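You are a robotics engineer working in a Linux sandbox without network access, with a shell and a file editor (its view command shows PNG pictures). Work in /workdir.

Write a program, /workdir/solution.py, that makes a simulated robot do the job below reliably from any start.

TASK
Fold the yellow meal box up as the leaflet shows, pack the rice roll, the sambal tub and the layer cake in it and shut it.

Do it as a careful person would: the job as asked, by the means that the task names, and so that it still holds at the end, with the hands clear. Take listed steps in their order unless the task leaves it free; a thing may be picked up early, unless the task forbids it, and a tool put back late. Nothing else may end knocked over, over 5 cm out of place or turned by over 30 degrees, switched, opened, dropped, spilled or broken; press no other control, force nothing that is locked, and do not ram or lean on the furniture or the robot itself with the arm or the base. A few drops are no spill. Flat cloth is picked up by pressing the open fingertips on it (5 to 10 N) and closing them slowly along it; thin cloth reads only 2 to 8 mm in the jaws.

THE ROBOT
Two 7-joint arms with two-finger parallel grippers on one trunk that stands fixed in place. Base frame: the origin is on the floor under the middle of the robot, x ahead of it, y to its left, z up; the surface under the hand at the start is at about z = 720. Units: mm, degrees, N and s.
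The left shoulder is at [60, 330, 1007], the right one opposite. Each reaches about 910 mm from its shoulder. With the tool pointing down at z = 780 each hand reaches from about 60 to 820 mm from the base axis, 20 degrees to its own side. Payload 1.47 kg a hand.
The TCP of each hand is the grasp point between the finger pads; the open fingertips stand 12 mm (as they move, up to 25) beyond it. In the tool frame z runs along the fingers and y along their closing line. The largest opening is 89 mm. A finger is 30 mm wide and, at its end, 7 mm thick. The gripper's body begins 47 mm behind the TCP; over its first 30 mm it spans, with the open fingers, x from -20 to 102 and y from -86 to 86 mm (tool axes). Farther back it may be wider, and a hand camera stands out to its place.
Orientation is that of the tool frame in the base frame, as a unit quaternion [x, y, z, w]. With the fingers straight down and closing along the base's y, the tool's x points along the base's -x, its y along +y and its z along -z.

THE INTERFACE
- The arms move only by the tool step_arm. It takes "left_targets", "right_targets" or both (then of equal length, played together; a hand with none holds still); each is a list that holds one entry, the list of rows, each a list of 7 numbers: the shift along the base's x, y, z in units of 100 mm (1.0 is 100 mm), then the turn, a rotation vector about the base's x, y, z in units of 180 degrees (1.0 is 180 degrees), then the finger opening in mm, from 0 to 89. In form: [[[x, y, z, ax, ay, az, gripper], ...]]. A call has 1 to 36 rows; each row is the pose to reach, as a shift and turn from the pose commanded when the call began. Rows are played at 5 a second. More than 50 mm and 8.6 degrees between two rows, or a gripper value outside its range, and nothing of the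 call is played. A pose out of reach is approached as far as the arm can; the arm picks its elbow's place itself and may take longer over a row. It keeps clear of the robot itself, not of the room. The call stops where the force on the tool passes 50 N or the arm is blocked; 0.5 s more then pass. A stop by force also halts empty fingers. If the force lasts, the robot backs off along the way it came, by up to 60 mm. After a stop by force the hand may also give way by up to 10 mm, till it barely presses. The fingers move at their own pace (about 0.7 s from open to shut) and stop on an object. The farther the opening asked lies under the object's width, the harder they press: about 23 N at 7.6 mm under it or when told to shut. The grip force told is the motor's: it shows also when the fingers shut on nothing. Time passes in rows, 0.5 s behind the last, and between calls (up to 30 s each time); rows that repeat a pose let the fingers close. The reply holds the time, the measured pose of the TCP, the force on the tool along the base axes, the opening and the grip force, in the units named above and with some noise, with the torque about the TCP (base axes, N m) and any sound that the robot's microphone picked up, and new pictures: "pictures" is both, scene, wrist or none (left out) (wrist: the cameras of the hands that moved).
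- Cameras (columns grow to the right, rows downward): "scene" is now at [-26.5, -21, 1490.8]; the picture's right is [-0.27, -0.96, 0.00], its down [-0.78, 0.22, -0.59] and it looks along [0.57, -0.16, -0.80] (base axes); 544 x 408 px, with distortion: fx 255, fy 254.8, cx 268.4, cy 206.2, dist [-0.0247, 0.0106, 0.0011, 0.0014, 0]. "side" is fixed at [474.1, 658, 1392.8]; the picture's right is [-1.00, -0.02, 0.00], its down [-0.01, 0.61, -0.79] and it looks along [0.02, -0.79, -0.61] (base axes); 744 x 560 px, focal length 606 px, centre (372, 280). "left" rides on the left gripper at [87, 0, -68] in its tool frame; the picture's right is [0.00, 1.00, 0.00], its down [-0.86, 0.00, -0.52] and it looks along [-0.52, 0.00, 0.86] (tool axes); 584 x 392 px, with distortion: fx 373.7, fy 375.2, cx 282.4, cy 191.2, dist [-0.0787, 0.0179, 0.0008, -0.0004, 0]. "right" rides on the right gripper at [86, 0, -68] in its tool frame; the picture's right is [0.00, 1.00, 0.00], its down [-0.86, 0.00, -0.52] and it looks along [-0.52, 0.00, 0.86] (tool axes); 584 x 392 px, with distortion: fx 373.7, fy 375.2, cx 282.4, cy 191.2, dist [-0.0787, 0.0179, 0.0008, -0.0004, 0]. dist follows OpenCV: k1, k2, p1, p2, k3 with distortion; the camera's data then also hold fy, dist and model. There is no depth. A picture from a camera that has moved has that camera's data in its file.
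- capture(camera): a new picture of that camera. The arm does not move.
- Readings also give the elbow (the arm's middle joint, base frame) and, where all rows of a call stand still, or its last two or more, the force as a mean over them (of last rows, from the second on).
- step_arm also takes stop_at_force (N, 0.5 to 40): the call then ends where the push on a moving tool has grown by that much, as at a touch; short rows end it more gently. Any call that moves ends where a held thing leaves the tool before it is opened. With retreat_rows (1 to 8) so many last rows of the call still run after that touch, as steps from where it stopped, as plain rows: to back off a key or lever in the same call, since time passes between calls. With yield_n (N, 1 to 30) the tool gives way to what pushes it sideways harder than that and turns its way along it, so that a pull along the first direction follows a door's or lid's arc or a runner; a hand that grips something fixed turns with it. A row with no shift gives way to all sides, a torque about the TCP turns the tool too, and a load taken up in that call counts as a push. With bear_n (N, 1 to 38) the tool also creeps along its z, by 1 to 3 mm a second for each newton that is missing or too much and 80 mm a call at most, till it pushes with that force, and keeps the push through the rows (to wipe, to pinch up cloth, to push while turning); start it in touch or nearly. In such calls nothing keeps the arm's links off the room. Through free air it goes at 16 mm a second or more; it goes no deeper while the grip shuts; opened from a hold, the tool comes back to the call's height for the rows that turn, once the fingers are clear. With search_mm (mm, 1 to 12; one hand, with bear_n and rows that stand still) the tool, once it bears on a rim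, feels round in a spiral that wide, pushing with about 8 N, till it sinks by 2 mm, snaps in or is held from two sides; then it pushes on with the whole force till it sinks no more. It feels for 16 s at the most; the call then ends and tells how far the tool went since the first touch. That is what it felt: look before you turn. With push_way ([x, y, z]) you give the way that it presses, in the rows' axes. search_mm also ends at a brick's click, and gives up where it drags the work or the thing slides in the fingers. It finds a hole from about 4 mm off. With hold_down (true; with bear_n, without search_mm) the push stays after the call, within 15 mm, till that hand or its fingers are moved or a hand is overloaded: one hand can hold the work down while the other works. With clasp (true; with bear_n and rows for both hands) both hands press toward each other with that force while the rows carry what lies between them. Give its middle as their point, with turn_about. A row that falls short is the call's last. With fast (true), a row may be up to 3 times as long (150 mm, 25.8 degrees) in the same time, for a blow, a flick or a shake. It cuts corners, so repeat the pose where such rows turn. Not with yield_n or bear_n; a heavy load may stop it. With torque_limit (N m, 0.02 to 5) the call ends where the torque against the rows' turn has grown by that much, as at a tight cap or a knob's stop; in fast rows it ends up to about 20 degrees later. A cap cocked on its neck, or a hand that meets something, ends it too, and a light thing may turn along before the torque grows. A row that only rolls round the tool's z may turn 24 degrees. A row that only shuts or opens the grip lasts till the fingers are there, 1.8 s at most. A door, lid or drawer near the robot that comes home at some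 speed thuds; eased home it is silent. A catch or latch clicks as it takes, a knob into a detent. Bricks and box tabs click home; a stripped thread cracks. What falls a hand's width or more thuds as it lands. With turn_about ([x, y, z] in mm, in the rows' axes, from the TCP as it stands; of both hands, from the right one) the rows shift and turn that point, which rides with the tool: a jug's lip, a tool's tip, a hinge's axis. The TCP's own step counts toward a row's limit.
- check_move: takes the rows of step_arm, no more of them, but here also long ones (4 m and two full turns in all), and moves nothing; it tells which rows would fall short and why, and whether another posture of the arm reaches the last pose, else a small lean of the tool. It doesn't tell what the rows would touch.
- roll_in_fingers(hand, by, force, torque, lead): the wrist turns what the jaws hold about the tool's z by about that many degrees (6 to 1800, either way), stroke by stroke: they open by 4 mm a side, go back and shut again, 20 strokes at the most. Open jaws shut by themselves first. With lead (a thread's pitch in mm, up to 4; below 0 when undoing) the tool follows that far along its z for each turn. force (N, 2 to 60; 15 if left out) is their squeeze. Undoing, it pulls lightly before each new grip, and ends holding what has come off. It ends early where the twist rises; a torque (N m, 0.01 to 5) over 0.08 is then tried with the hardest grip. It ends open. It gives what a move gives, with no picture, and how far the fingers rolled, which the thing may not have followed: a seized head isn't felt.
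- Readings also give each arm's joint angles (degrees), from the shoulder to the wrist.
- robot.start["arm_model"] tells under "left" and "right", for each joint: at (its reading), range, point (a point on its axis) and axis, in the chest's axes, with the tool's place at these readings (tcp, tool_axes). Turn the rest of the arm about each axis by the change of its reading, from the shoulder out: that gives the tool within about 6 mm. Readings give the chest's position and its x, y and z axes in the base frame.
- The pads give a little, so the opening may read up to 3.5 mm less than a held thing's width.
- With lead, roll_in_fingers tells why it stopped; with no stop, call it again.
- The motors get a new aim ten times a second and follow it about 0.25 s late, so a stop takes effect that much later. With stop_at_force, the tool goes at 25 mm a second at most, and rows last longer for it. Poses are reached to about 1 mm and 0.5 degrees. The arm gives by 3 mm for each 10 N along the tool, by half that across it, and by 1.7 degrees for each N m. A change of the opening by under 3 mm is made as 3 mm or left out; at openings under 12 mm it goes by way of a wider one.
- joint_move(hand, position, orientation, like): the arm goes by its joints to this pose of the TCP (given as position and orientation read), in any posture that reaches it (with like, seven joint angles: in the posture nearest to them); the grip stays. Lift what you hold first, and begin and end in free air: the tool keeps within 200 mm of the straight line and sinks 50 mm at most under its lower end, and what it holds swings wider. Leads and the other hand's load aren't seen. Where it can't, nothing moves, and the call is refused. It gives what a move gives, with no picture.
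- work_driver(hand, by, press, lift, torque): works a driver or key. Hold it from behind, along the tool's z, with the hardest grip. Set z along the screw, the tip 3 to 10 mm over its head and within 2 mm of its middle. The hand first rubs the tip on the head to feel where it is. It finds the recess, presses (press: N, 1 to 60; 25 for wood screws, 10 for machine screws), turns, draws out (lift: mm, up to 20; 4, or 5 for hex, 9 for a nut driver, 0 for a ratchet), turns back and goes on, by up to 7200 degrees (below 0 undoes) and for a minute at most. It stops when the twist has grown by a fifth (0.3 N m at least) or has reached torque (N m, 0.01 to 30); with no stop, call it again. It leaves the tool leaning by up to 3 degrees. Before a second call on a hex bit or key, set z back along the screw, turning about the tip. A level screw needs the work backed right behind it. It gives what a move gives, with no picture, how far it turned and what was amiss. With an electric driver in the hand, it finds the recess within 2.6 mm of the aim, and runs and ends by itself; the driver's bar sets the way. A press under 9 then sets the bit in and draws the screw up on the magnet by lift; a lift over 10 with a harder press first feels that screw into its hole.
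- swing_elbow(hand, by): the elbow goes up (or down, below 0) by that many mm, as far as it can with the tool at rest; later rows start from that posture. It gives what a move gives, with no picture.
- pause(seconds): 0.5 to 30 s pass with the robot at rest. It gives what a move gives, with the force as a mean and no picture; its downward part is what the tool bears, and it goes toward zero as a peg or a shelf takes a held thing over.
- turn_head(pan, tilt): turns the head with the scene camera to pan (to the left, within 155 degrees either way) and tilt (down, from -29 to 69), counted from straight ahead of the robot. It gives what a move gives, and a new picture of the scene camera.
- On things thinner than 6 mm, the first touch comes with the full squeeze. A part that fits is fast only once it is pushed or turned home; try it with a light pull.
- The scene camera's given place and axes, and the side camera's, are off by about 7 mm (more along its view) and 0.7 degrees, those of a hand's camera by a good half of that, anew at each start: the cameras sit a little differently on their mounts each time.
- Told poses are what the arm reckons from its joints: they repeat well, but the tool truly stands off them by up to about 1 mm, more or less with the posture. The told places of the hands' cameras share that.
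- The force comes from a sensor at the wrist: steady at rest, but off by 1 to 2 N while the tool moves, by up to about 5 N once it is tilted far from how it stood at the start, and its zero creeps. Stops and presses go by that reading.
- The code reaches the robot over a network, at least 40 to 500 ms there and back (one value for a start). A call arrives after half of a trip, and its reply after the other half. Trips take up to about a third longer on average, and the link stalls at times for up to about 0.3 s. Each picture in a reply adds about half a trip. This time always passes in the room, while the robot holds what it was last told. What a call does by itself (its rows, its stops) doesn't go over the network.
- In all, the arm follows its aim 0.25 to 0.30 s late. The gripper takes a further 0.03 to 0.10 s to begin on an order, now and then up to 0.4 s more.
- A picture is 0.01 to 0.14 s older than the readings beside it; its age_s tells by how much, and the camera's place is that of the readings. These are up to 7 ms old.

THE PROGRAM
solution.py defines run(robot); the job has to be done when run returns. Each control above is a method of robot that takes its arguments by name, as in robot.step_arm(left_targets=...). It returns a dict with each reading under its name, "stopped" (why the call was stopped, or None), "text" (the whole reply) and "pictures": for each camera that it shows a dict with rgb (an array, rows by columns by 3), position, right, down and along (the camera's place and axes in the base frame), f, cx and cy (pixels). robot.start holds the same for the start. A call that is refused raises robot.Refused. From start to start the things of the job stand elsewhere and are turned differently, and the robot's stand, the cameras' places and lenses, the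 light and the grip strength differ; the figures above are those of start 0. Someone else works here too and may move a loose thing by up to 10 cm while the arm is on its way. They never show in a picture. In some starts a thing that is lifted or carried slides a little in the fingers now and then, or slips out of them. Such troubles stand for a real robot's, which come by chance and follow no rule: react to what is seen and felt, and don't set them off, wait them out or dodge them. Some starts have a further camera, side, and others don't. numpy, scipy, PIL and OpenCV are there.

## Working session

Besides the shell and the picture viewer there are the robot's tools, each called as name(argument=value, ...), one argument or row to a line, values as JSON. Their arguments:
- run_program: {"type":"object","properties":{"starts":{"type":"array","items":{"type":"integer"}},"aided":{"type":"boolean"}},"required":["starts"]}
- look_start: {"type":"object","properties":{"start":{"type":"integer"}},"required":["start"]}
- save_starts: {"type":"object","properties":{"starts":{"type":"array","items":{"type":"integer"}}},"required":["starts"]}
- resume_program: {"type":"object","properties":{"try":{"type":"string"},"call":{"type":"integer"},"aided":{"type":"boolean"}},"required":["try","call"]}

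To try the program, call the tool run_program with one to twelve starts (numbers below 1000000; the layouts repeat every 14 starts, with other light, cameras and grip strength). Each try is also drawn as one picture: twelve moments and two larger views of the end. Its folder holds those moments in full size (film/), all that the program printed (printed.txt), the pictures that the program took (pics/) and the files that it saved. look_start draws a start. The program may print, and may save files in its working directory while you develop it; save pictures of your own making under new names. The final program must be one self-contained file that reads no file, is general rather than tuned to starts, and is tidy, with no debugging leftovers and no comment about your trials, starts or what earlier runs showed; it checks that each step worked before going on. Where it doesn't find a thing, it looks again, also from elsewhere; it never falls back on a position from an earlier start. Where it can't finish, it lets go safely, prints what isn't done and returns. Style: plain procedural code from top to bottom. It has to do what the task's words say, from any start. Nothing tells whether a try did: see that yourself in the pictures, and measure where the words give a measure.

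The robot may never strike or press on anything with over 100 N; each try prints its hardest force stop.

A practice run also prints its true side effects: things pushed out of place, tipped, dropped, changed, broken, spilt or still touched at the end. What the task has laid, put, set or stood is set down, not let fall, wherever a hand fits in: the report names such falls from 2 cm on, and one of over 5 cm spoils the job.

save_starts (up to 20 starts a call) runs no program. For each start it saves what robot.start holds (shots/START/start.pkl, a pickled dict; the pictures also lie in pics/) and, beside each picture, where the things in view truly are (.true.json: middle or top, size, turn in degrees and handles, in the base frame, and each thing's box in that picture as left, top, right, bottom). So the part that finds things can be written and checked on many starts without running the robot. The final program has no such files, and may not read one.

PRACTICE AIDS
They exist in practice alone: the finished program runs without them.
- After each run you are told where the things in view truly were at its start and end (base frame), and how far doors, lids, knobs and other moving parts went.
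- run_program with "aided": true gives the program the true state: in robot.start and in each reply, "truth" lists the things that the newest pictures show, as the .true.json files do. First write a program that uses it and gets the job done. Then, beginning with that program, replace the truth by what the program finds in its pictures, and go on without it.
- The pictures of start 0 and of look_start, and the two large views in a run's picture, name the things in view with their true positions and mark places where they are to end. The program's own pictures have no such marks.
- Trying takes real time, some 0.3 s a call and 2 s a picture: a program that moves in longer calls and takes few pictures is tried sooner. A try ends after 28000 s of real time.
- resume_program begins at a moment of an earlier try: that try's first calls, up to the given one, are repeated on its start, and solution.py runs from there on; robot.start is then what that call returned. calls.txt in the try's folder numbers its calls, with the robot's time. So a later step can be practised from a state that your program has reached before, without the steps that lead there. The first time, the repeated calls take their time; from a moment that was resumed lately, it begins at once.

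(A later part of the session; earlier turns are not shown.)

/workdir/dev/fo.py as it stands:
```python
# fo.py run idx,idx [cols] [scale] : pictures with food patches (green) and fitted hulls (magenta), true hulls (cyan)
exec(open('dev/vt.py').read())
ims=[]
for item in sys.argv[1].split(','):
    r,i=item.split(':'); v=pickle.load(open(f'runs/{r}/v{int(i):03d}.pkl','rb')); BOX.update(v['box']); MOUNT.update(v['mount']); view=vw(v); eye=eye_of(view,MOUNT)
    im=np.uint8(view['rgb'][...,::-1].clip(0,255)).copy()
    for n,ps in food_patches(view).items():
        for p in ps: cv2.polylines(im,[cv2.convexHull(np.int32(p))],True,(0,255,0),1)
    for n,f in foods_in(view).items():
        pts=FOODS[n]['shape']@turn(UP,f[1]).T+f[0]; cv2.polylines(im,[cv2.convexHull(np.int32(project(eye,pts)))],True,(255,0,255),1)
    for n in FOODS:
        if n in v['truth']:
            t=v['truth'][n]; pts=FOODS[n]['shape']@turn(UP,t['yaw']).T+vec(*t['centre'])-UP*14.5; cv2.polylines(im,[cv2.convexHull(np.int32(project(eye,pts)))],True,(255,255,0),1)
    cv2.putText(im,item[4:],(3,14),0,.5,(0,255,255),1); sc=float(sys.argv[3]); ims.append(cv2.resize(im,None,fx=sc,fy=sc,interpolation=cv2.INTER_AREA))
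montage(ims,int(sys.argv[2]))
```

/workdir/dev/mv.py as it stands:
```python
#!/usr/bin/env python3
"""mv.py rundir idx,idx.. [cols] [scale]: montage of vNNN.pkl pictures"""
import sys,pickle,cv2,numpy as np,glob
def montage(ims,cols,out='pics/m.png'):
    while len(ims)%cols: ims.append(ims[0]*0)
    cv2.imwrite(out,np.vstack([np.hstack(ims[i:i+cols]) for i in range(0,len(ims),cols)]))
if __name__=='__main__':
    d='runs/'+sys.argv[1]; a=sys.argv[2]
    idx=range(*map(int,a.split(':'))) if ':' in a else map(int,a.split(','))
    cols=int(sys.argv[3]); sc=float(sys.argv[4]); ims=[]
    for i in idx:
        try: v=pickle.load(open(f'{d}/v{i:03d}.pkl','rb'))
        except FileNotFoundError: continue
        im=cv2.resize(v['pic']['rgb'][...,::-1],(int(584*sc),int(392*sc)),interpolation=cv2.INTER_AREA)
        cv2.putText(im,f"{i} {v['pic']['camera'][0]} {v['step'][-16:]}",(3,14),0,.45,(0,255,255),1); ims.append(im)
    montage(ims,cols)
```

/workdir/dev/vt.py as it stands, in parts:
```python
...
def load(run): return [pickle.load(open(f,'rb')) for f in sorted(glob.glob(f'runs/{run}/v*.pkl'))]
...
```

```bash
cd /workdir; cat src/a_motion.py; cat src/d_aid.py
```

```text
"""Fold the meal box, pack the rice roll, the sambal tub and the layer cake in it, and shut it.

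Box frame: origin on the table under the middle of the base, X across the sides, Y toward the lid.
A pose is (position, rotation matrix, opening) of a TCP in the base frame. Units: mm, degrees, N, s.
Card springs back to about 0.6 of the angle it was held at, so folds are overbent and then measured.
"""
import re
from contextlib import suppress

import cv2
import numpy as np
from scipy.spatial.transform import Rotation

HANDS = ('left', 'right')
DOWN = np.diag([-1.0, 1.0, -1.0])
UP = np.array([0.0, 0.0, 1.0])
HOVER = 130          # height of the fingertips between jobs and for looking
NARROW = -15         # tool x of the narrow side of the fingers that faces away from the camera
FINGER = 6.5         # thickness of a finger
CARD = 3.0           # thickness of the card
# Give of the joints (rad per N mm) and of the tool (mm per N along and across it, rad per N mm).
JOINT_GIVE = np.array([0.37, 1.05, 2.1, 0.8, 0.5, 4.0, 28.0]) * 1e-6
GIVE_ALONG, GIVE_ACROSS, GIVE_TWIST = 0.27, 0.137, 18e-6

STATE = {}           # robot, last reply, clicks heard, the hand that holds the box down
AIM = {}             # the pose last commanded to each hand
BOX = {}             # origin, yaw and fold angles of the box as last seen


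class Trouble(Exception):
    """A step did not work."""


class Slipped(Trouble):
    """A thing left the fingers."""


# ---------------------------------------------------------------- geometry

def vec(*values):
    return np.array(values, float)


def sin(angle):
    return np.sin(np.radians(angle))


def cos(angle):
    return np.cos(np.radians(angle))


def heading(direction):
    return np.degrees(np.arctan2(direction[1], direction[0]))


def turn(axis, angle):
    return Rotation.from_rotvec(vec(*axis) * np.radians(angle)).as_matrix()


def down(yaw, lean=0):
    """Fingers down, the camera toward -X at yaw 0; the wrist leans toward -Y by lean."""
    return turn((1, 0, 0), lean) @ turn(UP, yaw) @ DOWN


def box_axes():
    return turn(UP, BOX['yaw'])


def finger_reach(opening):
    """How far the fingertips stand beyond the TCP; they ride on 55 mm links."""
    return np.sqrt(55 ** 2 - (opening / 2 - 9) ** 2) - 30.04


def tip_pose(point, rotation, opening=0, x=0, y=0):
    """The pose that puts the point (x, y) of the fingertips' plane at a point of the box frame."""
    rotation = box_axes() @ rotation
    place = BOX['origin'] + box_axes() @ vec(*point)
    return place - rotation @ vec(x, y, finger_reach(opening)), rotation, opening


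# ---------------------------------------------------------------- moving

def note(reply):
    STATE['reply'] = reply
    for line in reply['text'].splitlines():
        if 'heard' in line:
            STATE['clicks'] += line.count('click')
    return reply


def reading(hand, name):
    return np.array(STATE['reply'][f'{hand}_{name}'], float)


def measured(hand):
    return reading(hand, 'position'), Rotation.from_quat(reading(hand, 'orientation')).as_matrix()


def tip_height(hand):
    position, rotation = measured(hand)
    return (position + rotation[:, 2] * finger_reach(reading(hand, 'grip_width')))[2] - BOX['origin'][2]


def pause(seconds):
    note(STATE['robot'].pause(seconds=seconds))


def line(start, end, mm=40, rows=1):
    spin = Rotation.from_matrix(end[1] @ start[1].T).as_rotvec()
    shift = end[0] - start[0]
    rows = int(np.ceil(max(rows, np.linalg.norm(shift) / mm, np.degrees(np.linalg.norm(spin)) / 8)))
    return [(start[0] + shift * t, Rotation.from_rotvec(spin * t).as_matrix() @ start[1], end[2])
            for t in np.arange(1, rows + 1) / rows]


def polyline(hand, way, mm):
    return [pose for start, end in zip([AIM[hand], *way], way) for pose in line(start, end, mm)]


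def padded(paths):
    count = max(map(len, paths.values()))
    return {hand: path + path[-1:] * (count - len(path)) for hand, path in paths.items()}


def row(hand, pose):
    spin = Rotation.from_matrix(pose[1] @ AIM[hand][1].T).as_rotvec()
    return [float(value) for value in (*(pose[0] - AIM[hand][0]) / 100, *spin / np.pi, pose[2])]


def play(paths, **options):
    """Play lists of poses for one or both hands; tells whether a touch that was asked for ended it."""
    while paths := {hand: path for hand, path in paths.items() if path}:
        paths = padded(paths)
        targets = {f'{hand}_targets': [[row(hand, pose) for pose in path[:36]]] for hand, path in paths.items()}
        reply = note(STATE['robot'].step_arm(**targets, **options))
        AIM.update({hand: path[:36][-1] for hand, path in paths.items()})
        why = reply['stopped'] or ('a pose is out of reach' if 'out of reach' in reply['text'] else '')
        if not why:
            paths = {hand: path[36:] for hand, path in paths.items()}
            continue
        # A stop leaves the hands commanded to where they are, so a pressing hand has eased off.
        wanted = dict(AIM)
        for hand in HANDS if reply['stopped'] else paths:
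            AIM[hand] = (*measured(hand), AIM[hand][2])
        if 'held thing left' not in why:
            if 'stop_at_force' in options and reply['stopped']:
                return True
            raise Trouble(why)
        if STATE['carrying']:
            raise Slipped('it slipped out of the fingers')
        done = int(re.search(r'row (\d+)', why)[1]) - 1
        rest = {hand: paths[hand][done:] if hand in paths else [wanted[hand]] for hand in HANDS}
        back = padded({hand: line(AIM[hand], path[0], rows=4) for hand, path in rest.items()})
        paths = {hand: back[hand] + rest[hand][1:] for hand in HANDS}
    return False


def go(hand, *way, mm=40, **options):
    return play({hand: polyline(hand, way, mm)}, **options)


def go_both(left, right, mm=40):
    play({'left': polyline('left', left, mm), 'right': polyline('right', right, mm)})


def raised(pose, by):
    return pose[0] + UP * by, pose[1], pose[2]


def grip(hand, opening):
    go(hand, (*AIM[hand][:2], opening))


def lean_and_yaw(hand, rotation):
    """Split a rotation into its lean from straight down and a yaw within the wrist's range."""
    axis = np.cross(-UP, rotation[:, 2])
    size = np.linalg.norm(axis)
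    lean = axis / max(size, 1e-9) * np.arctan2(size, -rotation[2, 2])
    lowest = -45 if hand == 'left' else -5
    yaw = heading(-Rotation.from_rotvec(-lean).apply(rotation[:, 0]))
    return lean, (yaw - lowest) % 360 + lowest


def swing(hand, start, end):
    """Like line, but the wrist goes the way round that its range allows."""
    (lean0, yaw0), (lean1, yaw1) = lean_and_yaw(hand, start[1]), lean_and_yaw(hand, end[1])
    side = 1 if hand == 'left' else -1
    wound = 180 + heading(start[0] - (60, 330 * side, 0)) + side * reading(hand, 'joint angles')[6]
    yaw0 += 360 * round((wound - yaw0) / 360)
    angle = abs(yaw1 - yaw0) + np.degrees(np.linalg.norm(lean1 - lean0))
    rows = int(np.ceil(max(1, np.linalg.norm(end[0] - start[0]) / 45, angle / 8)))
    return [(start[0] + (end[0] - start[0]) * t,
             Rotation.from_rotvec(lean0 + (lean1 - lean0) * t).as_matrix() @ down(yaw0 + (yaw1 - yaw0) * t),
             end[2]) for t in np.arange(1, rows + 1) / rows]


def keep_elbow_up(hand):
    joints = reading(hand, 'joint angles')
    if abs(joints[1]) > 15 and abs(joints[2]) > 15:
        with suppress(STATE['robot'].Refused):
            note(STATE['robot'].swing_elbow(hand=hand, by=150))


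def unwind(hand):
    """Turn back a shoulder that has wound itself half round, where it would soon meet its end stop."""
    joints, (position, rotation, _) = reading(hand, 'joint angles'), AIM[hand]
    if abs(joints[2]) > 90 and abs(joints[1]) > 10:
        like = vec((joints[0] + joints[2] + 180) % 360 - 180, -joints[1], 0, joints[3], 0, 60, joints[6])
        with suppress(STATE['robot'].Refused):
            note(STATE['robot'].joint_move(hand=hand, position=position.tolist(), like=like.tolist(),
                                           orientation=Rotation.from_matrix(rotation).as_quat().tolist()))


def travel(height=115, **goals):
    """Take hands to poses: up to a TCP height over the table, across and down."""
    level = BOX['origin'][2] + height
    paths = {}
    for hand, goal in goals.items():
        start, end = (raised(pose, max(0, level - pose[0][2])) for pose in (AIM[hand], goal))
        across = swing(hand, start, end)
        wait = int(abs(goal[2] - start[2]) / 20 + 3) - len(across) if abs(goal[2] - start[2]) > 10 else 0
        paths[hand] = line(AIM[hand], start) + across + [end] * wait + line(end, goal)
    play(paths)
    for hand in goals:
        keep_elbow_up(hand)


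def take_places(left, right):
    """Take both hands to poses in the air. They part first, and turn only while they are well apart."""
    middle = (left[0][1] + right[0][1]) / 2

    def apart(pose, side):
        position, rotation, opening = pose
        return position + vec(0, side * max(0, 165 - side * (position[1] - middle)), 0), rotation, opening

    lift_hands()
    go_both([apart(AIM['left'], 1)], [apart(AIM['right'], -1)])
    travel(left=apart(left, 1), right=apart(right, -1))
    for hand in HANDS:
        unwind(hand)
    go_both([left] * 2, [right] * 2)


def hover(x, y, yaw, opening=89, height=HOVER):
    return tip_pose((x, y, height), down(yaw), opening)


def jacobian(hand):
    model = STATE['robot'].start['arm_model'][hand]
    rotation, shift, joints = np.eye(3), np.zeros(3), []
    for zero, point, axis, angle in zip(model['at'], model['point'], model['axis'], reading(hand, 'joint angles')):
        point, axis = rotation @ point + shift, rotation @ axis
        joints.append((point, axis))
        step = turn(axis, angle - zero)
        rotation, shift = step @ rotation, step @ (shift - point) + point
    tcp = rotation @ model['tcp'] + shift
    return np.array([[*np.cross(axis, tcp - point), *axis] for point, axis in joints]).T


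def pushing(hand, pose, force, x=0, y=0):
    """The aim that ends at pose while the fingertips' point (x, y) pushes with a force in the box frame."""
    position, rotation, opening = pose
    load, along, arm = -box_axes() @ vec(*force), rotation[:, 2], jacobian(hand)
    torque = np.cross(rotation @ vec(x, y, finger_reach(opening)), load)
    give = arm @ (JOINT_GIVE * (arm.T @ np.r_[load, torque]))
    give += np.r_[GIVE_ACROSS * load + (GIVE_ALONG - GIVE_ACROSS) * along * (along @ load), GIVE_TWIST * torque]
    return position - give[:3], Rotation.from_rotvec(-give[3:]).as_matrix() @ rotation, opening


def holding(sideways=(0, 0, 0)):
    """The aim of the hand that holds the box down, while it also pushes sideways."""
    hand, pose, force, corner = STATE['holder']
    return pushing(hand, pose, vec(*sideways) - UP * force, *corner)


def press(hand, point, yaw, force, lean=0):
    """Press the shut fingers on a point of the box and keep them there."""
    rotation = down(yaw, lean)
    corner = vec(-15, -5) * np.sign(np.round(rotation[2, :2], 2))
    pose = tip_pose(point, rotation, 0, *corner)
    travel(height=HOVER + 20, **{hand: raised(pose, 8)})
    STATE['holder'] = hand, pose, force, corner
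    go(hand, holding(), holding(), mm=5)
    if reading(hand, 'ft_force')[2] < force / 2:
        raise Trouble('the holding hand feels no box under it')


def lift_hands():
    """Take both hands straight up, well over the box, easing off a press first."""
    level = max(BOX['origin'][2] + HOVER + 20, np.concatenate(panel_outlines(belief()))[:, 2].max() + 65)
    if STATE['holder']:
        hand, pose = STATE['holder'][:2]
        STATE['holder'] = None
        go(hand, raised(pose, 10), mm=8)
    go_both(*([raised(AIM[hand], max(0, level - AIM[hand][0][2]))] for hand in HANDS))


# ---- development aid: tracing
import copy, pickle, sys, time
TRUTH={}; DATA=[]; CUR=['']; CALLS=[0]; MINF=[None]
AB={'left side':'Ls','right side':'Rs','left front ear':'Lfe','right front ear':'Rfe','left back ear':'Lbe','right back ear':'Rbe','front wall':'F','wall top':'T','inner wall':'I','back wall':'B','lid':'Lid','left lid wing':'Lw','right lid wing':'Rw','lid flap':'Fl'}
def upd(r):
    CALLS[0]+=1; t=r.get('truth') or []
    for x in (t['things'] if isinstance(t,dict) else t): TRUTH[x['name'].replace('yellow meal box','').strip() or 'box']=x
def tru():
    if 'box' not in TRUTH: return ''
    b=TRUTH['box']; d=box_axes().T@(vec(*b['centre'])-BOX['origin'])
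    return ' '.join(f"{v}={TRUTH[k]['now']:.0f}" for k,v in AB.items() if k in TRUTH and abs(TRUTH[k]['now'])>.5)+f" box={np.round(d).astype(int).tolist()},{b['yaw']-BOX['yaw']:.1f},{b['tilt']}"
_note=note
def note(reply):
    _note(reply); upd(reply); f=sys._getframe(1); names=[]
    while f and f.f_code.co_name!='run':
        if f.f_code.co_name not in ('play','go','go_both','traced','note'): names.append(f.f_code.co_name)
        f=f.f_back
    s=f"{CALLS[0]} {reply['time_s']:.0f}s {'<'.join(names[:2])}"
    for h in HANDS:
        p,R=measured(h); p=box_axes().T@(p+R[:,2]*finger_reach(reading(h,'grip_width'))-BOX['origin'])
        s+=f" {h[0]}{np.round(p).astype(int).tolist()}F{np.round(box_axes().T@reading(h,'ft_force')).astype(int).tolist()}g{reading(h,'grip_width'):.0f}/{reading(h,'grip_force'):.0f}".replace(', ',',')
    ex=' '.join(l for l in reply['text'].splitlines() if 'heard' in l or 'reach' in l)+' '+(reply['stopped'] or '')[:90]
    open('trace.txt','a').write(s+' '+tru()+' '+ex+'\n')
    open('q.txt','a').write(f"{CALLS[0]} "+' '.join(str(reply[h+k]) for h in HANDS for k in ('_joint angles','_elbow'))+'\n')
    return reply
def _wrap(what,fn):
    def traced(*a):
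        CUR[0]=what; open('trace.txt','a').write('== '+what+'\n')
        try: return fn(*a)
        finally:
            open('log.txt','a').write(f"{CALLS[0]} {what[-18:]}: {tru()}\n"); pickle.dump((dict(AIM),copy.deepcopy(BOX),MOUNT,SEEN,{k:v for k,v in STATE.items() if k not in ('robot','reply')}),open(f'state{CALLS[0]}.pkl','wb'))
    return traced
STEPS=tuple((s[0],_wrap(s[0],s[1]),*s[2:]) for s in STEPS)
def take(camera):
    r=STATE['robot'].capture(camera=camera); upd(r); p=dict(r['pictures'][camera]); p['camera']=camera; DATA.append(0)
    pickle.dump(dict(pic=p,truth=copy.deepcopy(TRUTH),box=copy.deepcopy(BOX),mount=dict(MOUNT),step=CUR[0],tool=measured(camera) if camera in HANDS else None,n=CALLS[0]),open(f'v{len(DATA):03d}.pkl','wb'))
    return view_of(camera,p)
_locate=locate
def locate(views,moved):
    t=time.process_time(); s=f"v{len(DATA)} {CUR[0][-14:]}"
    try:
        g=_locate(views,moved); met,due=edge_count(views,g,3); s+=f" sup{100*met//max(due,1)}/{due} sh{np.hypot(g['x']-BOX['origin'][0],g['y']-BOX['origin'][1]):.0f}"
        if 'box' in TRUTH:
            b=TRUTH['box']; d=turn(UP,-b['yaw'])@vec(g['x']-b['centre'][0],g['y']-b['centre'][1],0); s+=f" e{d[0]:.1f},{d[1]:.1f},{g['yaw']-b['yaw']:.1f}"
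        s+=''.join(f" {AB[n]}={g[n]:.0f}"+(f"({TRUTH[n]['now']:.0f})" if n in TRUTH else '') for n in moved); return g
    except Trouble: s+=' LOST'; raise
    finally: open('looks.txt','a').write(s+f" {time.process_time()-t:.1f}s\n")
_run=run
def run(robot):
    upd(robot.start); CALLS[0]=0; _run(robot)
```

```bash
cd /workdir; cat src/b1_box.py src/b2_look.py; cat dev/vt.py
```

```text
# ---------------------------------------------------------------- the box as a model

def blank_panels():
    """The convex panels of the flat blank, parents first: parent, way out from the crease, and outline."""
    def mirrored(*half):
        return [*half, *((-x, y) for x, y in half[::-1])]

    shapes = {
        'base': (None, (0, 1), mirrored((91.5, -76.5), (91.5, 76.5))),
        'front wall': ('base', (0, -1), mirrored((92.3, -76.5), (92.3, -134.6))),
        'wall top': ('front wall', (0, -1), mirrored((88.8, -134.6), (88.8, -141.5))),
        'inner wall': ('wall top', (0, -1), mirrored((88.8, -141.5), (86, -196.8))),
        'back wall': ('base', (0, 1), mirrored((92.3, 76.5), (92.3, 135))),
        'lid': ('back wall', (0, 1), mirrored((87.5, 135), (87.5, 277.7))),
        'lid flap': ('lid', (0, 1), mirrored((82.5, 277.7), (70.7, 328))),
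    }
    wing = vec((87.5, 141), (103.5, 147.2), (116, 160.1), (126.8, 176.2), (137, 196.5), (137, 252.2), (87.5, 271.8))
    ear = vec((95.3, 0), (95.3, 59.2), (137.5, 59.2), (147.5, 39.5), (147.5, 0))
    for side, x in (('left', -1), ('right', 1)):
        shapes[f'{side} lid wing'] = 'lid', (x, 0), wing * (x, 1)
        shapes[f'{side} side'] = 'base', (x, 0), vec((91.5, -73.3), (149.5, -73.3), (149.5, 75), (91.5, 75)) * (x, 1)
        for end, y, crease in (('front', -1, -73.3), ('back', 1, 75)):
            shapes[f'{side} {end} ear'] = f'{side} side', (0, y), ear * (x, y) + (0, crease)
    panels = {}
    for name, (parent, outward, outline) in shapes.items():
        outline, outward = np.array(outline, float), vec(*outward)
        reach = outline @ outward
        middle = outline[reach == reach.max()].mean(0)
        normals = (np.roll(outline, -1, 0) - outline)[:, ::-1] * (1, -1)
        normals *= np.sign(normals[0] @ (outline[0] - outline.mean(0))) / np.linalg.norm(normals, axis=1)[:, None]
        panels[name] = dict(parent=parent, outward=vec(*outward, 0), length=np.ptp(reach), outline=outline,
                            hinge=vec(*(middle - outward * np.ptp(reach)), CARD / 2),
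                            normals=normals, limits=(normals * outline).sum(1))
    return panels


def within(panel, points):
    return (points @ panel['normals'].T <= panel['limits']).all(-1)


def rim_points():
    """Points all round each panel: its number, the place, the way out, and whether the card is cut there."""
    rim = []
    for number, panel in enumerate(PANELS.values()):
        for start, end, normal in zip(panel['outline'], np.roll(panel['outline'], -1, 0), panel['normals']):
            count = max(1, int(np.linalg.norm(end - start) / 4))
            for point in start + np.outer(np.arange(0.5, count) / count, end - start):
                cut = not any(within(other, point + normal) for other in PANELS.values())
                on_tab = point[1] < -196 and 30 < abs(point[0]) < 70
                if not on_tab:
                    rim.append((number, (*point, CARD / 2), (*normal, 0), cut))
    return dict(zip(('panel', 'point', 'outward', 'cut'), map(np.array, zip(*rim))))


PANELS = blank_panels()
RIM = rim_points()
PLACE = {'x': 10, 'y': 10, 'yaw': 4}
MOUNT = {(camera, axis): 0.0 for camera in (*HANDS, 'scene') for axis in range(6)}
MOUNT_PLAY = {(hand, axis): 4 if axis < 3 else 0.4 for hand in HANDS for axis in range(6)}


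def belief():
    """What is known of the box and of how the cameras sit, as one set of numbers to be fitted."""
    return {'x': BOX['origin'][0], 'y': BOX['origin'][1], 'yaw': BOX['yaw'], **BOX['angles'], **MOUNT}


def panel_frames(guess):
    """Rotations and shifts that take each panel from the flat blank to the base frame."""
    frames = {None: (turn(UP, guess['yaw']), vec(guess['x'], guess['y'], BOX['origin'][2]))}
    for name, panel in PANELS.items():
        rotation, shift = frames[panel['parent']]
        folded = rotation @ turn((panel['outward'][1], -panel['outward'][0], 0), guess[name])
        frames[name] = folded, shift + (rotation - folded) @ panel['hinge']
    return [np.array([frames[name][part] for name in PANELS]) for part in (0, 1)]


def panel_outlines(guess):
    return [np.c_[panel['outline'], np.full(len(panel['outline']), CARD / 2)] @ rotation.T + shift
            for panel, rotation, shift in zip(PANELS.values(), *panel_frames(guess))]


# ---------------------------------------------------------------- seeing

def square(size):
    return np.ones((size, size), np.uint8)


def view_of(camera, picture):
    """A picture freed of distortion, with how yellow it is and where black fingers hide things."""
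    lens = np.array([[picture['f'], 0, picture['cx']], [0, picture.get('fy', picture['f']), picture['cy']], [0, 0, 1]])
    rgb = cv2.undistort(np.asarray(picture['rgb'], np.float32), lens, vec(*picture.get('dist', (0, 0, 0, 0))))
    rgb = cv2.GaussianBlur(rgb, (0, 0), 0.6)
    warm, blue = rgb[..., :2].min(-1), rgb[..., 2]
    yellow = warm - blue > 0.3 * (warm + blue) + 8
    black = cv2.morphologyEx(np.uint8(~yellow & (rgb.max(-1) < 62)), cv2.MORPH_OPEN, square(9))
    return dict(camera=camera, lens=lens, rgb=rgb, position=vec(*picture['position']),
                axes=np.array([picture[name] for name in ('right', 'down', 'along')], float),
                yellowness=warm - blue, yellow=yellow, black=black > 0)


def take(camera):
    return view_of(camera, STATE['robot'].capture(camera=camera)['pictures'][camera])


def eye_of(view, guess):
    """The camera's place, and the matrix that takes directions to pixels."""
    mount = vec(*(guess[view['camera'], axis] for axis in range(6)))
    return view['position'] + mount[:3] @ view['axes'], view['lens'] @ turn(mount[3:], 1) @ view['axes']


def project(eye, points):
    seen = (points - eye[0]) @ eye[1].T
    return seen[..., :2] / np.maximum(seen[..., 2:], 20)


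def rays(eye, pixels):
    return np.c_[pixels, np.ones(len(pixels))] @ np.linalg.inv(eye[1]).T


def on_level(view, pixels, height):
    eye = eye_of(view, MOUNT)
    ways = rays(eye, pixels)
    return eye[0] + ways * (BOX['origin'][2] + height - eye[0][2]) / ways[:, 2:]


def sample(image, pixels):
    pixels = np.float32(pixels)
    return cv2.remap(np.float32(image), pixels[..., 0], pixels[..., 1], cv2.INTER_LINEAR, None, cv2.BORDER_REPLICATE)


def covered(eye, polygons, shape, scale):
    """The pixels that convex polygons cover in a picture made smaller by a scale."""
    mask = np.zeros(shape, np.uint8)
    for polygon in polygons:
        cv2.fillConvexPoly(mask, np.int32(((project(eye, polygon) + 0.5) / scale - 0.5) * 8), 1, shift=3)
    return mask > 0


def climb(merit, guess, steps, halvings):
    """Change the numbers named in steps as long as the merit grows, by ever smaller steps."""
    best = merit(guess)
    for share in 0.5 ** np.arange(halvings):
        for _ in range(12):
            trials = [{**guess, key: guess[key] + sign * step * share} for key, step in steps.items() for sign in (-1, 1)]
            merits = list(map(merit, trials))
            if max(merits) <= best:
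                break
            best, guess = max(merits), trials[np.argmax(merits)]
    return guess


def area_merit(views, scale):
    """A function that tells how well a guess covers the yellow in the pictures, and nothing else."""
    weights = [cv2.resize(np.where(view['yellow'], 1.0, -0.6 * ~view['black']), None, fx=1 / scale, fy=1 / scale,
                          interpolation=cv2.INTER_AREA) for view in views]

    def merit(guess):
        outlines = panel_outlines(guess)
        return sum(weight[covered(eye_of(view, guess), outlines, weight.shape, scale)].sum()
                   for view, weight in zip(views, weights)) * scale ** 2

    return merit


def rim_places(eye, frames):
    """The rim points on the faces that the camera sees, and the panels' normals there."""
    rotations, shifts = (part[RIM['panel']] for part in frames)
    points, normals = np.einsum('nij,nj->ni', rotations, RIM['point']) + shifts, rotations[:, :, 2]
    return points + normals * np.sign(((eye[0] - points) * normals).sum(1))[:, None] * CARD / 2, normals


def panel_depths(eye, frames, pixels):
    """For each panel, how far from the camera the pixels' rays meet it."""
    depths = []
    for panel, rotation, shift in zip(PANELS.values(), *frames):
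        start, ways = (eye[0] - shift) @ rotation, rays(eye, pixels) @ rotation
        depth = (CARD * (start[2] > CARD / 2) - start[2]) / (ways[:, 2] + 1e-12)
        depths.append(np.where((depth > 0) & within(panel, start[:2] + ways[:, :2] * depth[:, None]), depth, np.inf))
    return np.array(depths)


def find_edges(view, guess, reach, left_out=()):
    """Where the yellow ends near the rim points that should show as edges.

    Gives the points' numbers, their pixels, their way out in the picture, how many pixels farther out
    the edge lies, and whether there is one.
    """
    eye, frames = eye_of(view, guess), panel_frames(guess)
    points, normals = rim_places(eye, frames)
    outward = np.einsum('nij,nj->ni', frames[0][RIM['panel']], RIM['outward'])
    pixels = project(eye, points)
    ways = (project(eye, points + np.cross(normals, outward)) - pixels)[:, ::-1] * (1, -1)
    ways *= np.sign(((project(eye, points + outward) - pixels) * ways).sum(1))[:, None]
    ways /= np.linalg.norm(ways, axis=1)[:, None] + 1e-9
    sight = (eye[0] - points) / np.linalg.norm(eye[0] - points, axis=1)[:, None]
    inner, outer = (panel_depths(eye, frames, pixels + ways * by) for by in (-3, 4))
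    own = inner[RIM['panel'], np.arange(len(points))]
    # An edge shows against the room, or against other panels where its dark cut faces the camera.
    shows = np.isinf(outer.min(0)) | RIM['cut'] & ((sight * outward).sum(1) > 0.4)
    shows &= abs((sight * normals).sum(1)) > 0.22
    shows &= np.isfinite(own) & (own <= inner.min(0)) & (outer.min(0) > own - 6)
    shows &= ((pixels > 6) & (pixels < vec(*view['yellow'].shape[::-1]) - 7)).all(1)
    shows &= sample(view['black'], (pixels - ways * 4)[:, None])[:, 0] == 0
    shows &= ~np.isin(RIM['panel'], [list(PANELS).index(name) for name in left_out])
    numbers, offsets = np.flatnonzero(shows), np.arange(-reach - 1.5, reach + 1.6, 0.5)
    profile, yellow = (sample(view[image], pixels[:, None] + ways[:, None] * offsets[:, None])[shows]
                       for image in ('yellowness', 'yellow'))
    drop, each = profile[:, :-4] - profile[:, 4:], np.arange(len(numbers))
    at = np.argmax(drop[:, 1:-1] * (1 - 0.5 * (offsets[3:-3] / reach) ** 2), 1) + 1
    before, peak, after = (drop[each, at + by] for by in (-1, 0, 1))
    fine = np.clip((before - after) / np.minimum(before + after - 2 * peak, -1e-6) / 4, -0.5, 0.5)
    found = (peak > 0.22 * profile[each, at] + 4) & (profile[each, at] > 25)
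    found |= yellow[each, at - 1] - yellow[each, at + 5] > 0.5
    return numbers, pixels[shows], ways[shows], offsets[at + 2] + fine, found


def edge_count(views, guess, slack, left_out=()):
    """How many rim points have an edge where the guess puts them, and how many should."""
    edges = [find_edges(view, guess, slack + 2, left_out) for view in views]
    met = [found & (abs(off) < slack) for *_, off, found in edges]
    return sum(map(np.sum, met)), sum(map(len, met))


def fit_edges(views, guess, spreads, left_out=()):
    """Change the numbers named in spreads, by about so much at most, till the rim lies on the edges."""
    def misses(trial):
        frames = panel_frames(trial)
        eyes = [eye_of(view, trial) for view in views]
        return np.concatenate([(((project(eye, rim_places(eye, frames)[0][numbers]) - pixels) * ways).sum(1) - off)[found]
                               for eye, (numbers, pixels, ways, off, found) in zip(eyes, edges)])

    first, prior = guess, 2 / vec(*spreads.values()) ** 2
    for reach in (12, 8, 5, 3, 3):
        edges = [find_edges(view, guess, reach, left_out) for view in views]
        miss = misses(guess)
        slopes = np.array([(misses({**guess, key: guess[key] + 0.01}) - miss) / 0.01 for key in spreads])
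        drift, step = vec(*(guess[key] - first[key] for key in spreads)), np.zeros(len(spreads))
        for _ in range(6):
            weighted = slopes / (1 + ((miss + step @ slopes) * 4 / reach) ** 2)
            step = -np.linalg.solve(weighted @ slopes.T + np.diag(prior), weighted @ miss + prior * drift)
        guess = {**guess, **{key: guess[key] + change for key, change in zip(spreads, step)}}
    return guess


def believe(guess):
    """Keep a fitted guess; tells how far the box is from where it was thought to be."""
    shift = np.hypot(guess['x'] - BOX['origin'][0], guess['y'] - BOX['origin'][1])
    shift += 2 * abs((guess['yaw'] - BOX['yaw'] + 180) % 360 - 180)
    BOX.update(origin=vec(guess['x'], guess['y'], BOX['origin'][2]), yaw=(guess['yaw'] + 180) % 360 - 180,
               angles={name: guess[name] for name in PANELS})
    return shift


def blobs(mask, least):
    """The pixels of each connected patch of a mask, largest first."""
    _, labels, stats, _ = cv2.connectedComponentsWithStats(np.uint8(mask))
    return [np.argwhere(labels == label)[:, ::-1] for label in np.argsort(-stats[:, 4])
            if label and stats[label, 4] >= least]


def box_from_afar(view):
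    """The box's rough place in a picture that shows most of it, or None."""
    yaws = BOX['yaw'] + np.arange(-30, 31, 15) if STATE['calibrated'] else range(-180, 180, 15)
    for pixels in blobs(view['yellow'], 800)[:2]:
        merit, middle = area_merit([view], 2), on_level(view, pixels, CARD).mean(0)
        guesses = []
        for yaw in yaws:
            guess = {**belief(), 'x': 0, 'y': 0, 'yaw': yaw}
            x, y, _ = middle - np.concatenate(panel_outlines(guess)).mean(0)
            guesses.append({**guess, 'x': x, 'y': y})
        best = max((climb(merit, guess, {'x': 24, 'y': 24, 'yaw': 8}, 4) for guess in sorted(guesses, key=merit)[-8:]),
                   key=merit)
        cover = covered(eye_of(view, best), panel_outlines(best), view['yellow'].shape, 1)
        if cover[pixels[:, 1], pixels[:, 0]].mean() > 0.88 and view['yellow'][cover].mean() > 0.6:
            return best
    return None


def find_box():
    """Find the box with the head camera; if it does not show, take the hands aside and turn the head."""
    guess = box_from_afar(take('scene'))
    for pan, tilt in ((0, 55), (-25, 50), (25, 50)):
        if guess is None:
            take_places(*((vec(560, y, BOX['origin'][2] + 280), down(180), 89) for y in (400, -310)))
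            note(STATE['robot'].turn_head(pan=pan, tilt=tilt))
            guess = box_from_afar(take('scene'))
    if guess is None:
        raise Trouble('the box is nowhere to be seen')
    believe(guess)


def fit_box(views, guess, moved):
    """Fit the box's place, sweep each moved panel through its range, then fit all of that together."""
    area = area_merit(views, 4)
    unsure = [name for name in PANELS if {name, PANELS[name]['parent']} & set(moved)]
    spreads = PLACE if STATE['calibrated'] else {**PLACE, **MOUNT_PLAY}
    guess = fit_edges(views, guess, spreads, unsure)
    for index, name in enumerate(moved):
        def merit(trial):
            met, due = edge_count(views, trial, 2.5, list(moved)[index + 1:])
            return met - 0.4 * (due - met) + area(trial) / 150 - abs(trial[name] - moved[name]) / 20

        guess = max(({**guess, name: angle} for angle in np.arange(-72.0, 170, 3)), key=merit)
    return fit_edges(views, guess, {**spreads, **dict.fromkeys(moved, 3)})


def locate(views, moved):
    """The box as the pictures show it: near where it was, or else wherever the yellow has gone."""
    def support(trial):
        met, due = edge_count(views, trial, 3)
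        return met / max(due, 50)

    guess = {**belief(), **moved}
    best = fit_box(views, guess, moved)
    if support(best) < 0.85:
        area = area_merit(views, 4)
        starts = [{**guess, 'x': guess['x'] + x, 'y': guess['y'] + y, 'yaw': guess['yaw'] + yaw}
                  for x in (-70, 0, 70) for y in (-70, 0, 70) for yaw in (-20, 0, 20)]
        rough = max((climb(area, start, {'x': 24, 'y': 24, 'yaw': 8}, 5) for start in sorted(starts, key=area)[-5:]),
                    key=area)
        best = max(best, fit_box(views, rough, moved), key=support)
    if support(best) < 0.5:
        raise Trouble('the box does not look as it should')
    return best


def look(*hands, moved=None):
    """See the box from the hands. moved names panels that were folded, with the angles to be expected."""
    return believe(locate([take(hand) for hand in hands], moved or {}))
import pickle,glob,sys,time
sys.path.insert(0,'dev')
from mv import montage
for f in ('a_motion','b1_box','b2_look','b3_food'):
    try: exec(open(f'src/{f}.py').read())
    except FileNotFoundError: pass
def load(run): return [pickle.load(open(f,'rb')) for f in sorted(glob.glob(f'runs/{run}/v*.pkl'))]
def true_guess(v):
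    T=v['truth']; b=T['box']; g={'x':b['centre'][0],'y':b['centre'][1],'yaw':b['yaw'],**{n:T[n]['now'] if n in T else 0. for n in PANELS},**MOUNT}
    return g
def overlay(view,g,sc=1,left_out=()):
    im=cv2.resize(np.uint8(view['rgb'][...,::-1].clip(0,255)),None,fx=sc,fy=sc,interpolation=cv2.INTER_CUBIC if sc>1 else cv2.INTER_AREA)
    try: n,p,w,off,found=find_edges(view,g,3,left_out)
    except Trouble: return im
    for q,o,f in zip(p,off,found):
        cv2.circle(im,tuple(np.int32(((q+.5)*sc-.5)*8).tolist()),8,(255,0,0) if f and abs(o)<1.5 else (0,0,255),-1,cv2.LINE_AA,3)
    return im
BOX.update(origin=vec(520,0,720),yaw=0.,angles=dict.fromkeys(PANELS,0.))
CAL={(h,a):(4 if a<3 else .4) for h in HANDS for a in range(6)}
def calib(V):
    for k in MOUNT: MOUNT[k]=0.
    C=[v for v in V if v['step'].startswith('calib')]; T=true_guess(C[-1]); STATE['calibrated']=False
    BOX.update(origin=vec(T['x'],T['y'],720),yaw=T['yaw'],angles=dict.fromkeys(PANELS,0.))
    g=locate([vw(v) for v in C],{}); MOUNT.update({k:g[k] for k in MOUNT}); STATE['calibrated']=True
def vw(v): return view_of(v['pic']['camera'],v['pic'])
```

```bash
cd /workdir; python3 dev/fo.py 078_start13:3,078_start13:4,078_start13:5,078_start13:6,078_start13:7,078_start13:8,078_start13:9,078_start13:10,078_start13:12,078_start13:13,078_start13:16,078_start13:17 3 0.8; python3 - <<'E'
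import pickle
for i in range(2,20):
    v=pickle.load(open(f'/workdir/runs/078_start13/v{i:03d}.pkl','rb')); print(i,v['n'],v['pic']['camera'],v['truth']['sambal tub']['centre'],v['truth']['sambal tub']['tilt'])
E
```

```text
2 3 right [533.0, -256.0, 734.0] 0
3 8 right [533.0, -256.0, 734.0] 0
4 10 right [533.0, -256.0, 734.0] 0
5 12 right [533.0, -256.0, 734.0] 0
6 14 right [533.0, -256.0, 734.0] 0
7 16 right [533.0, -256.0, 734.0] 0
8 20 right [475.0, -307.0, 734.0] 0
9 22 right [465.0, -317.0, 734.0] 0
10 24 right [465.0, -317.0, 734.0] 0
11 27 scene [465.0, -317.0, 734.0] 0
12 31 right [465.0, -317.0, 734.0] 0
13 33 right [465.0, -317.0, 734.0] 0
14 35 right [465.0, -317.0, 734.0] 0
15 37 right [465.0, -317.0, 734.0] 0
16 39 right [465.0, -317.0, 734.0] 0
17 42 right [465.0, -317.0, 734.0] 0
18 44 right [465.0, -317.0, 734.0] 0
19 46 right [465.0, -317.0, 734.0] 0
```

View /workdir/pics/m.png

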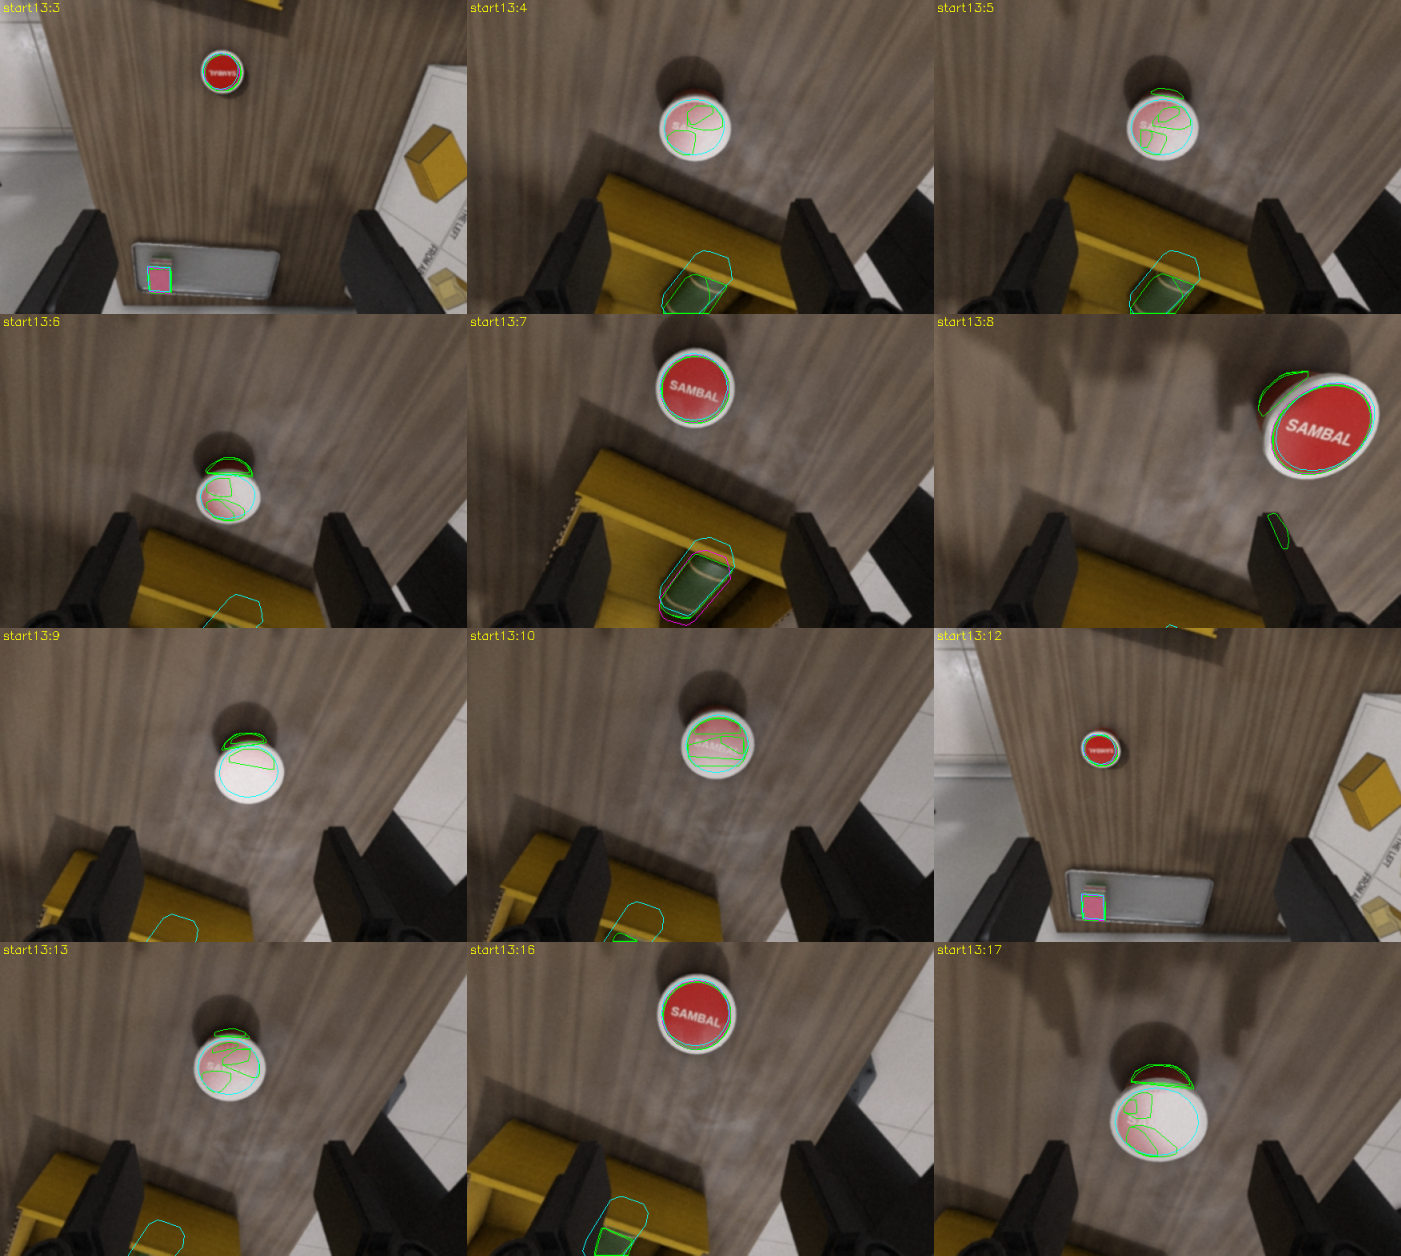

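```bash
cd /workdir; cat dev/food.py; cat dev/ff.py; cat dev/mock.py; nproc
```

```text
exec(open('dev/vt.py').read())
ims=[]; TONE={}
for r in sys.argv[1].split(','):
    V=load(r); calib(V); out=[]
    for i,v in enumerate(V):
        if not v['step'].startswith('pack'): continue
        view=vw(v); s=f'{i+1}:'; bad=False
        for name,pp in food_patches(view).items():
            T=v['truth'][name]; c=vec(*T['centre']); px=project(eye_of(view,MOUNT),c)
            inview=(px>45).all() and (px<vec(584,392)-45).all()
            fits=[fit_food(view,p,FOODS[name]['shape']) for p in pp[:5]]
            b=max(fits,key=lambda f:f[0]) if fits else (0,c,0)
            if inview or b[0]>.6:
                d=b[1]-c; s+=f" {name[0]}{100*b[0]:.0f}({d[0]:.0f},{d[1]:.0f}"+(f",{(b[2]-T['yaw']+90)%180-90:.0f})" if name[0]!='s' else ')')
                bad|=b[0]<.75
                q=np.int32(project(eye_of(view,MOUNT),c+UP*14)); c3=np.median(view['rgb'][q[1]-8:q[1]+8,q[0]-8:q[0]+8].reshape(-1,3),0) if inview else None
                if inview: TONE.setdefault(name,[]).append((c3[2]-c3[1])/(c3[0]-c3[1]) if name[0]!='r' else c3[1]/c3[0])
        out.append(s.replace('-0','0'))
        if bad:
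            im=np.uint8(view['rgb'][...,::-1].clip(0,255)).copy()
            for pp,col in zip(food_patches(view).values(),((0,255,0),(0,255,255),(255,0,0))): cv2.drawContours(im,[cv2.convexHull(np.int32(p)) for p in pp],-1,col)
            cv2.putText(im,f'{r} {i+1}',(3,14),0,.5,(0,255,255)); ims.append(cv2.resize(im,None,fx=.7,fy=.7,interpolation=cv2.INTER_AREA))
    print(r,' | '.join(out))
if ims: montage(ims[:12],4)
for k,v in TONE.items(): print(k,np.round(np.percentile(v,[0,10,50,90,100]),2))
exec(open('dev/vt.py').read())
tot={}
for r in sys.argv[1].split(','):
  print(r[4:],end=': ')
  for i,v in enumerate(load(r)):
    if not v['step'].startswith('pack') or v['pic']['camera']!='right': continue
    name=v['step'][9:]; BOX.update(v['box']); MOUNT.update(v['mount']); t0=time.time(); f=foods_in(vw(v)); t=v['truth'].get(name); tot['t']=max(tot.get('t',0),time.time()-t0)
    for n in f:
        if n!=name and n in v['truth'] and np.linalg.norm(f[n][0][:2]-v['truth'][n]['centre'][:2])>6: print('[FALSE',i+1,n,np.round(f[n][0][:2]-v['truth'][n]['centre'][:2]),end='] ')
    if name in f: 
        d=f[name][0][:2]-t['centre'][:2]; print(f"{i+1}{name[0]}{np.linalg.norm(d):.1f}",end=' ')
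    else: print(f"{i+1}{name[0]}MISS",end=' ')
  print()
print(tot)
"""dry run of solution.py against a mock robot (row limits, Python errors)"""
import pickle,os,tempfile,numpy as np,sys
from scipy.spatial.transform import Rotation as Ro
src=open('/workdir/solution.py').read(); start=pickle.load(open('/workdir/shots/2/start.pkl','rb')); os.chdir(tempfile.mkdtemp())
G={'__name__':'x'}; exec(compile(src,'solution.py','exec'),G)
class Robot:
    class Refused(Exception): pass
    def __init__(s):
        s.start=start; s.r={k:v for k,v in start.items()}; s.r.update(text='heard: click, click',stopped=None,time_s=0); s.n=0
        for h in('left','right'): s.r[h+'_ft_force']=[0,0,30]; s.r[h+'_grip_force']=3
    def step_arm(s,left_targets=None,right_targets=None,**o):
        s.n+=1; rep=dict(s.r)
        for h,t in(('left',left_targets),('right',right_targets)):
            if t is None: continue
            rows=np.array(t[0]); assert 1<=len(rows)<=36; last=np.zeros(7)
            for r in rows:
                a=np.degrees((Ro.from_rotvec(r[3:6]*np.pi)*Ro.from_rotvec(last[3:6]*np.pi).inv()).magnitude())
                assert np.linalg.norm(r[:3]-last[:3])<=.5 and a<=8.6 and 0<=r[6]<=89,(r,last,a); last=r
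            s.r[h+'_position']=np.array(G['AIM'][h][0])+last[:3]*100; s.r[h+'_orientation']=(Ro.from_rotvec(last[3:6]*np.pi)*Ro.from_matrix(G['AIM'][h][1])).as_quat(); s.r[h+'_grip_width']=last[6]
        s.r['time_s']+=len(rows)/5+.7; rep=dict(s.r)
        if 'stop_at_force' in o and not G['STATE']['touched']: rep['stopped']='touch'; s.r['right_position'][2]=745
        f=sys._getframe(1); names=[]
        while f: names.append(f.f_code.co_name); f=f.f_back
        if 'crack' in names and len(rows)>=5 and not(left_targets and right_targets):
            fr=sys._getframe(1)
            while fr.f_code.co_name!='crack': fr=fr.f_back
            if 'floor' in fr.f_locals: rep[fr.f_locals['hand']+'_ft_force']=G['box_axes']()@fr.f_locals['outward']*10
        if 'put_in' in names: n=G['STATE']['carrying']; n and FOOD.update({n:(G['BOX']['origin']+G['box_axes']()@np.array([*G['FOODS'][n]['place'],3]),G['BOX']['yaw']+90)})
        return rep
    def pause(s,seconds): s.r['time_s']+=seconds; return dict(s.r)
    def swing_elbow(s,**k): return dict(s.r)
    def turn_head(s,**k): return dict(s.r)
    def capture(s,camera): return {'pictures':start['pictures']}
FOOD={'rice roll':(np.array([458.,-441,723]),91),'sambal tub':(np.array([533.,-439,723]),91),'layer cake':(np.array([607.,-437,723]),91)}
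G['locate']=lambda views,moved:{**G['belief'](),**{k:(v) for k,v in moved.items()}}
def foods_in(view):
    if sys._getframe(1).f_code.co_name=="shut_lid": return {}
    G["SEEN"].update(FOOD); return FOOD
G['foods_in']=foods_in
r=Robot(); G['run'](r); print('calls',r.n,'time',r.r['time_s'])
2
```

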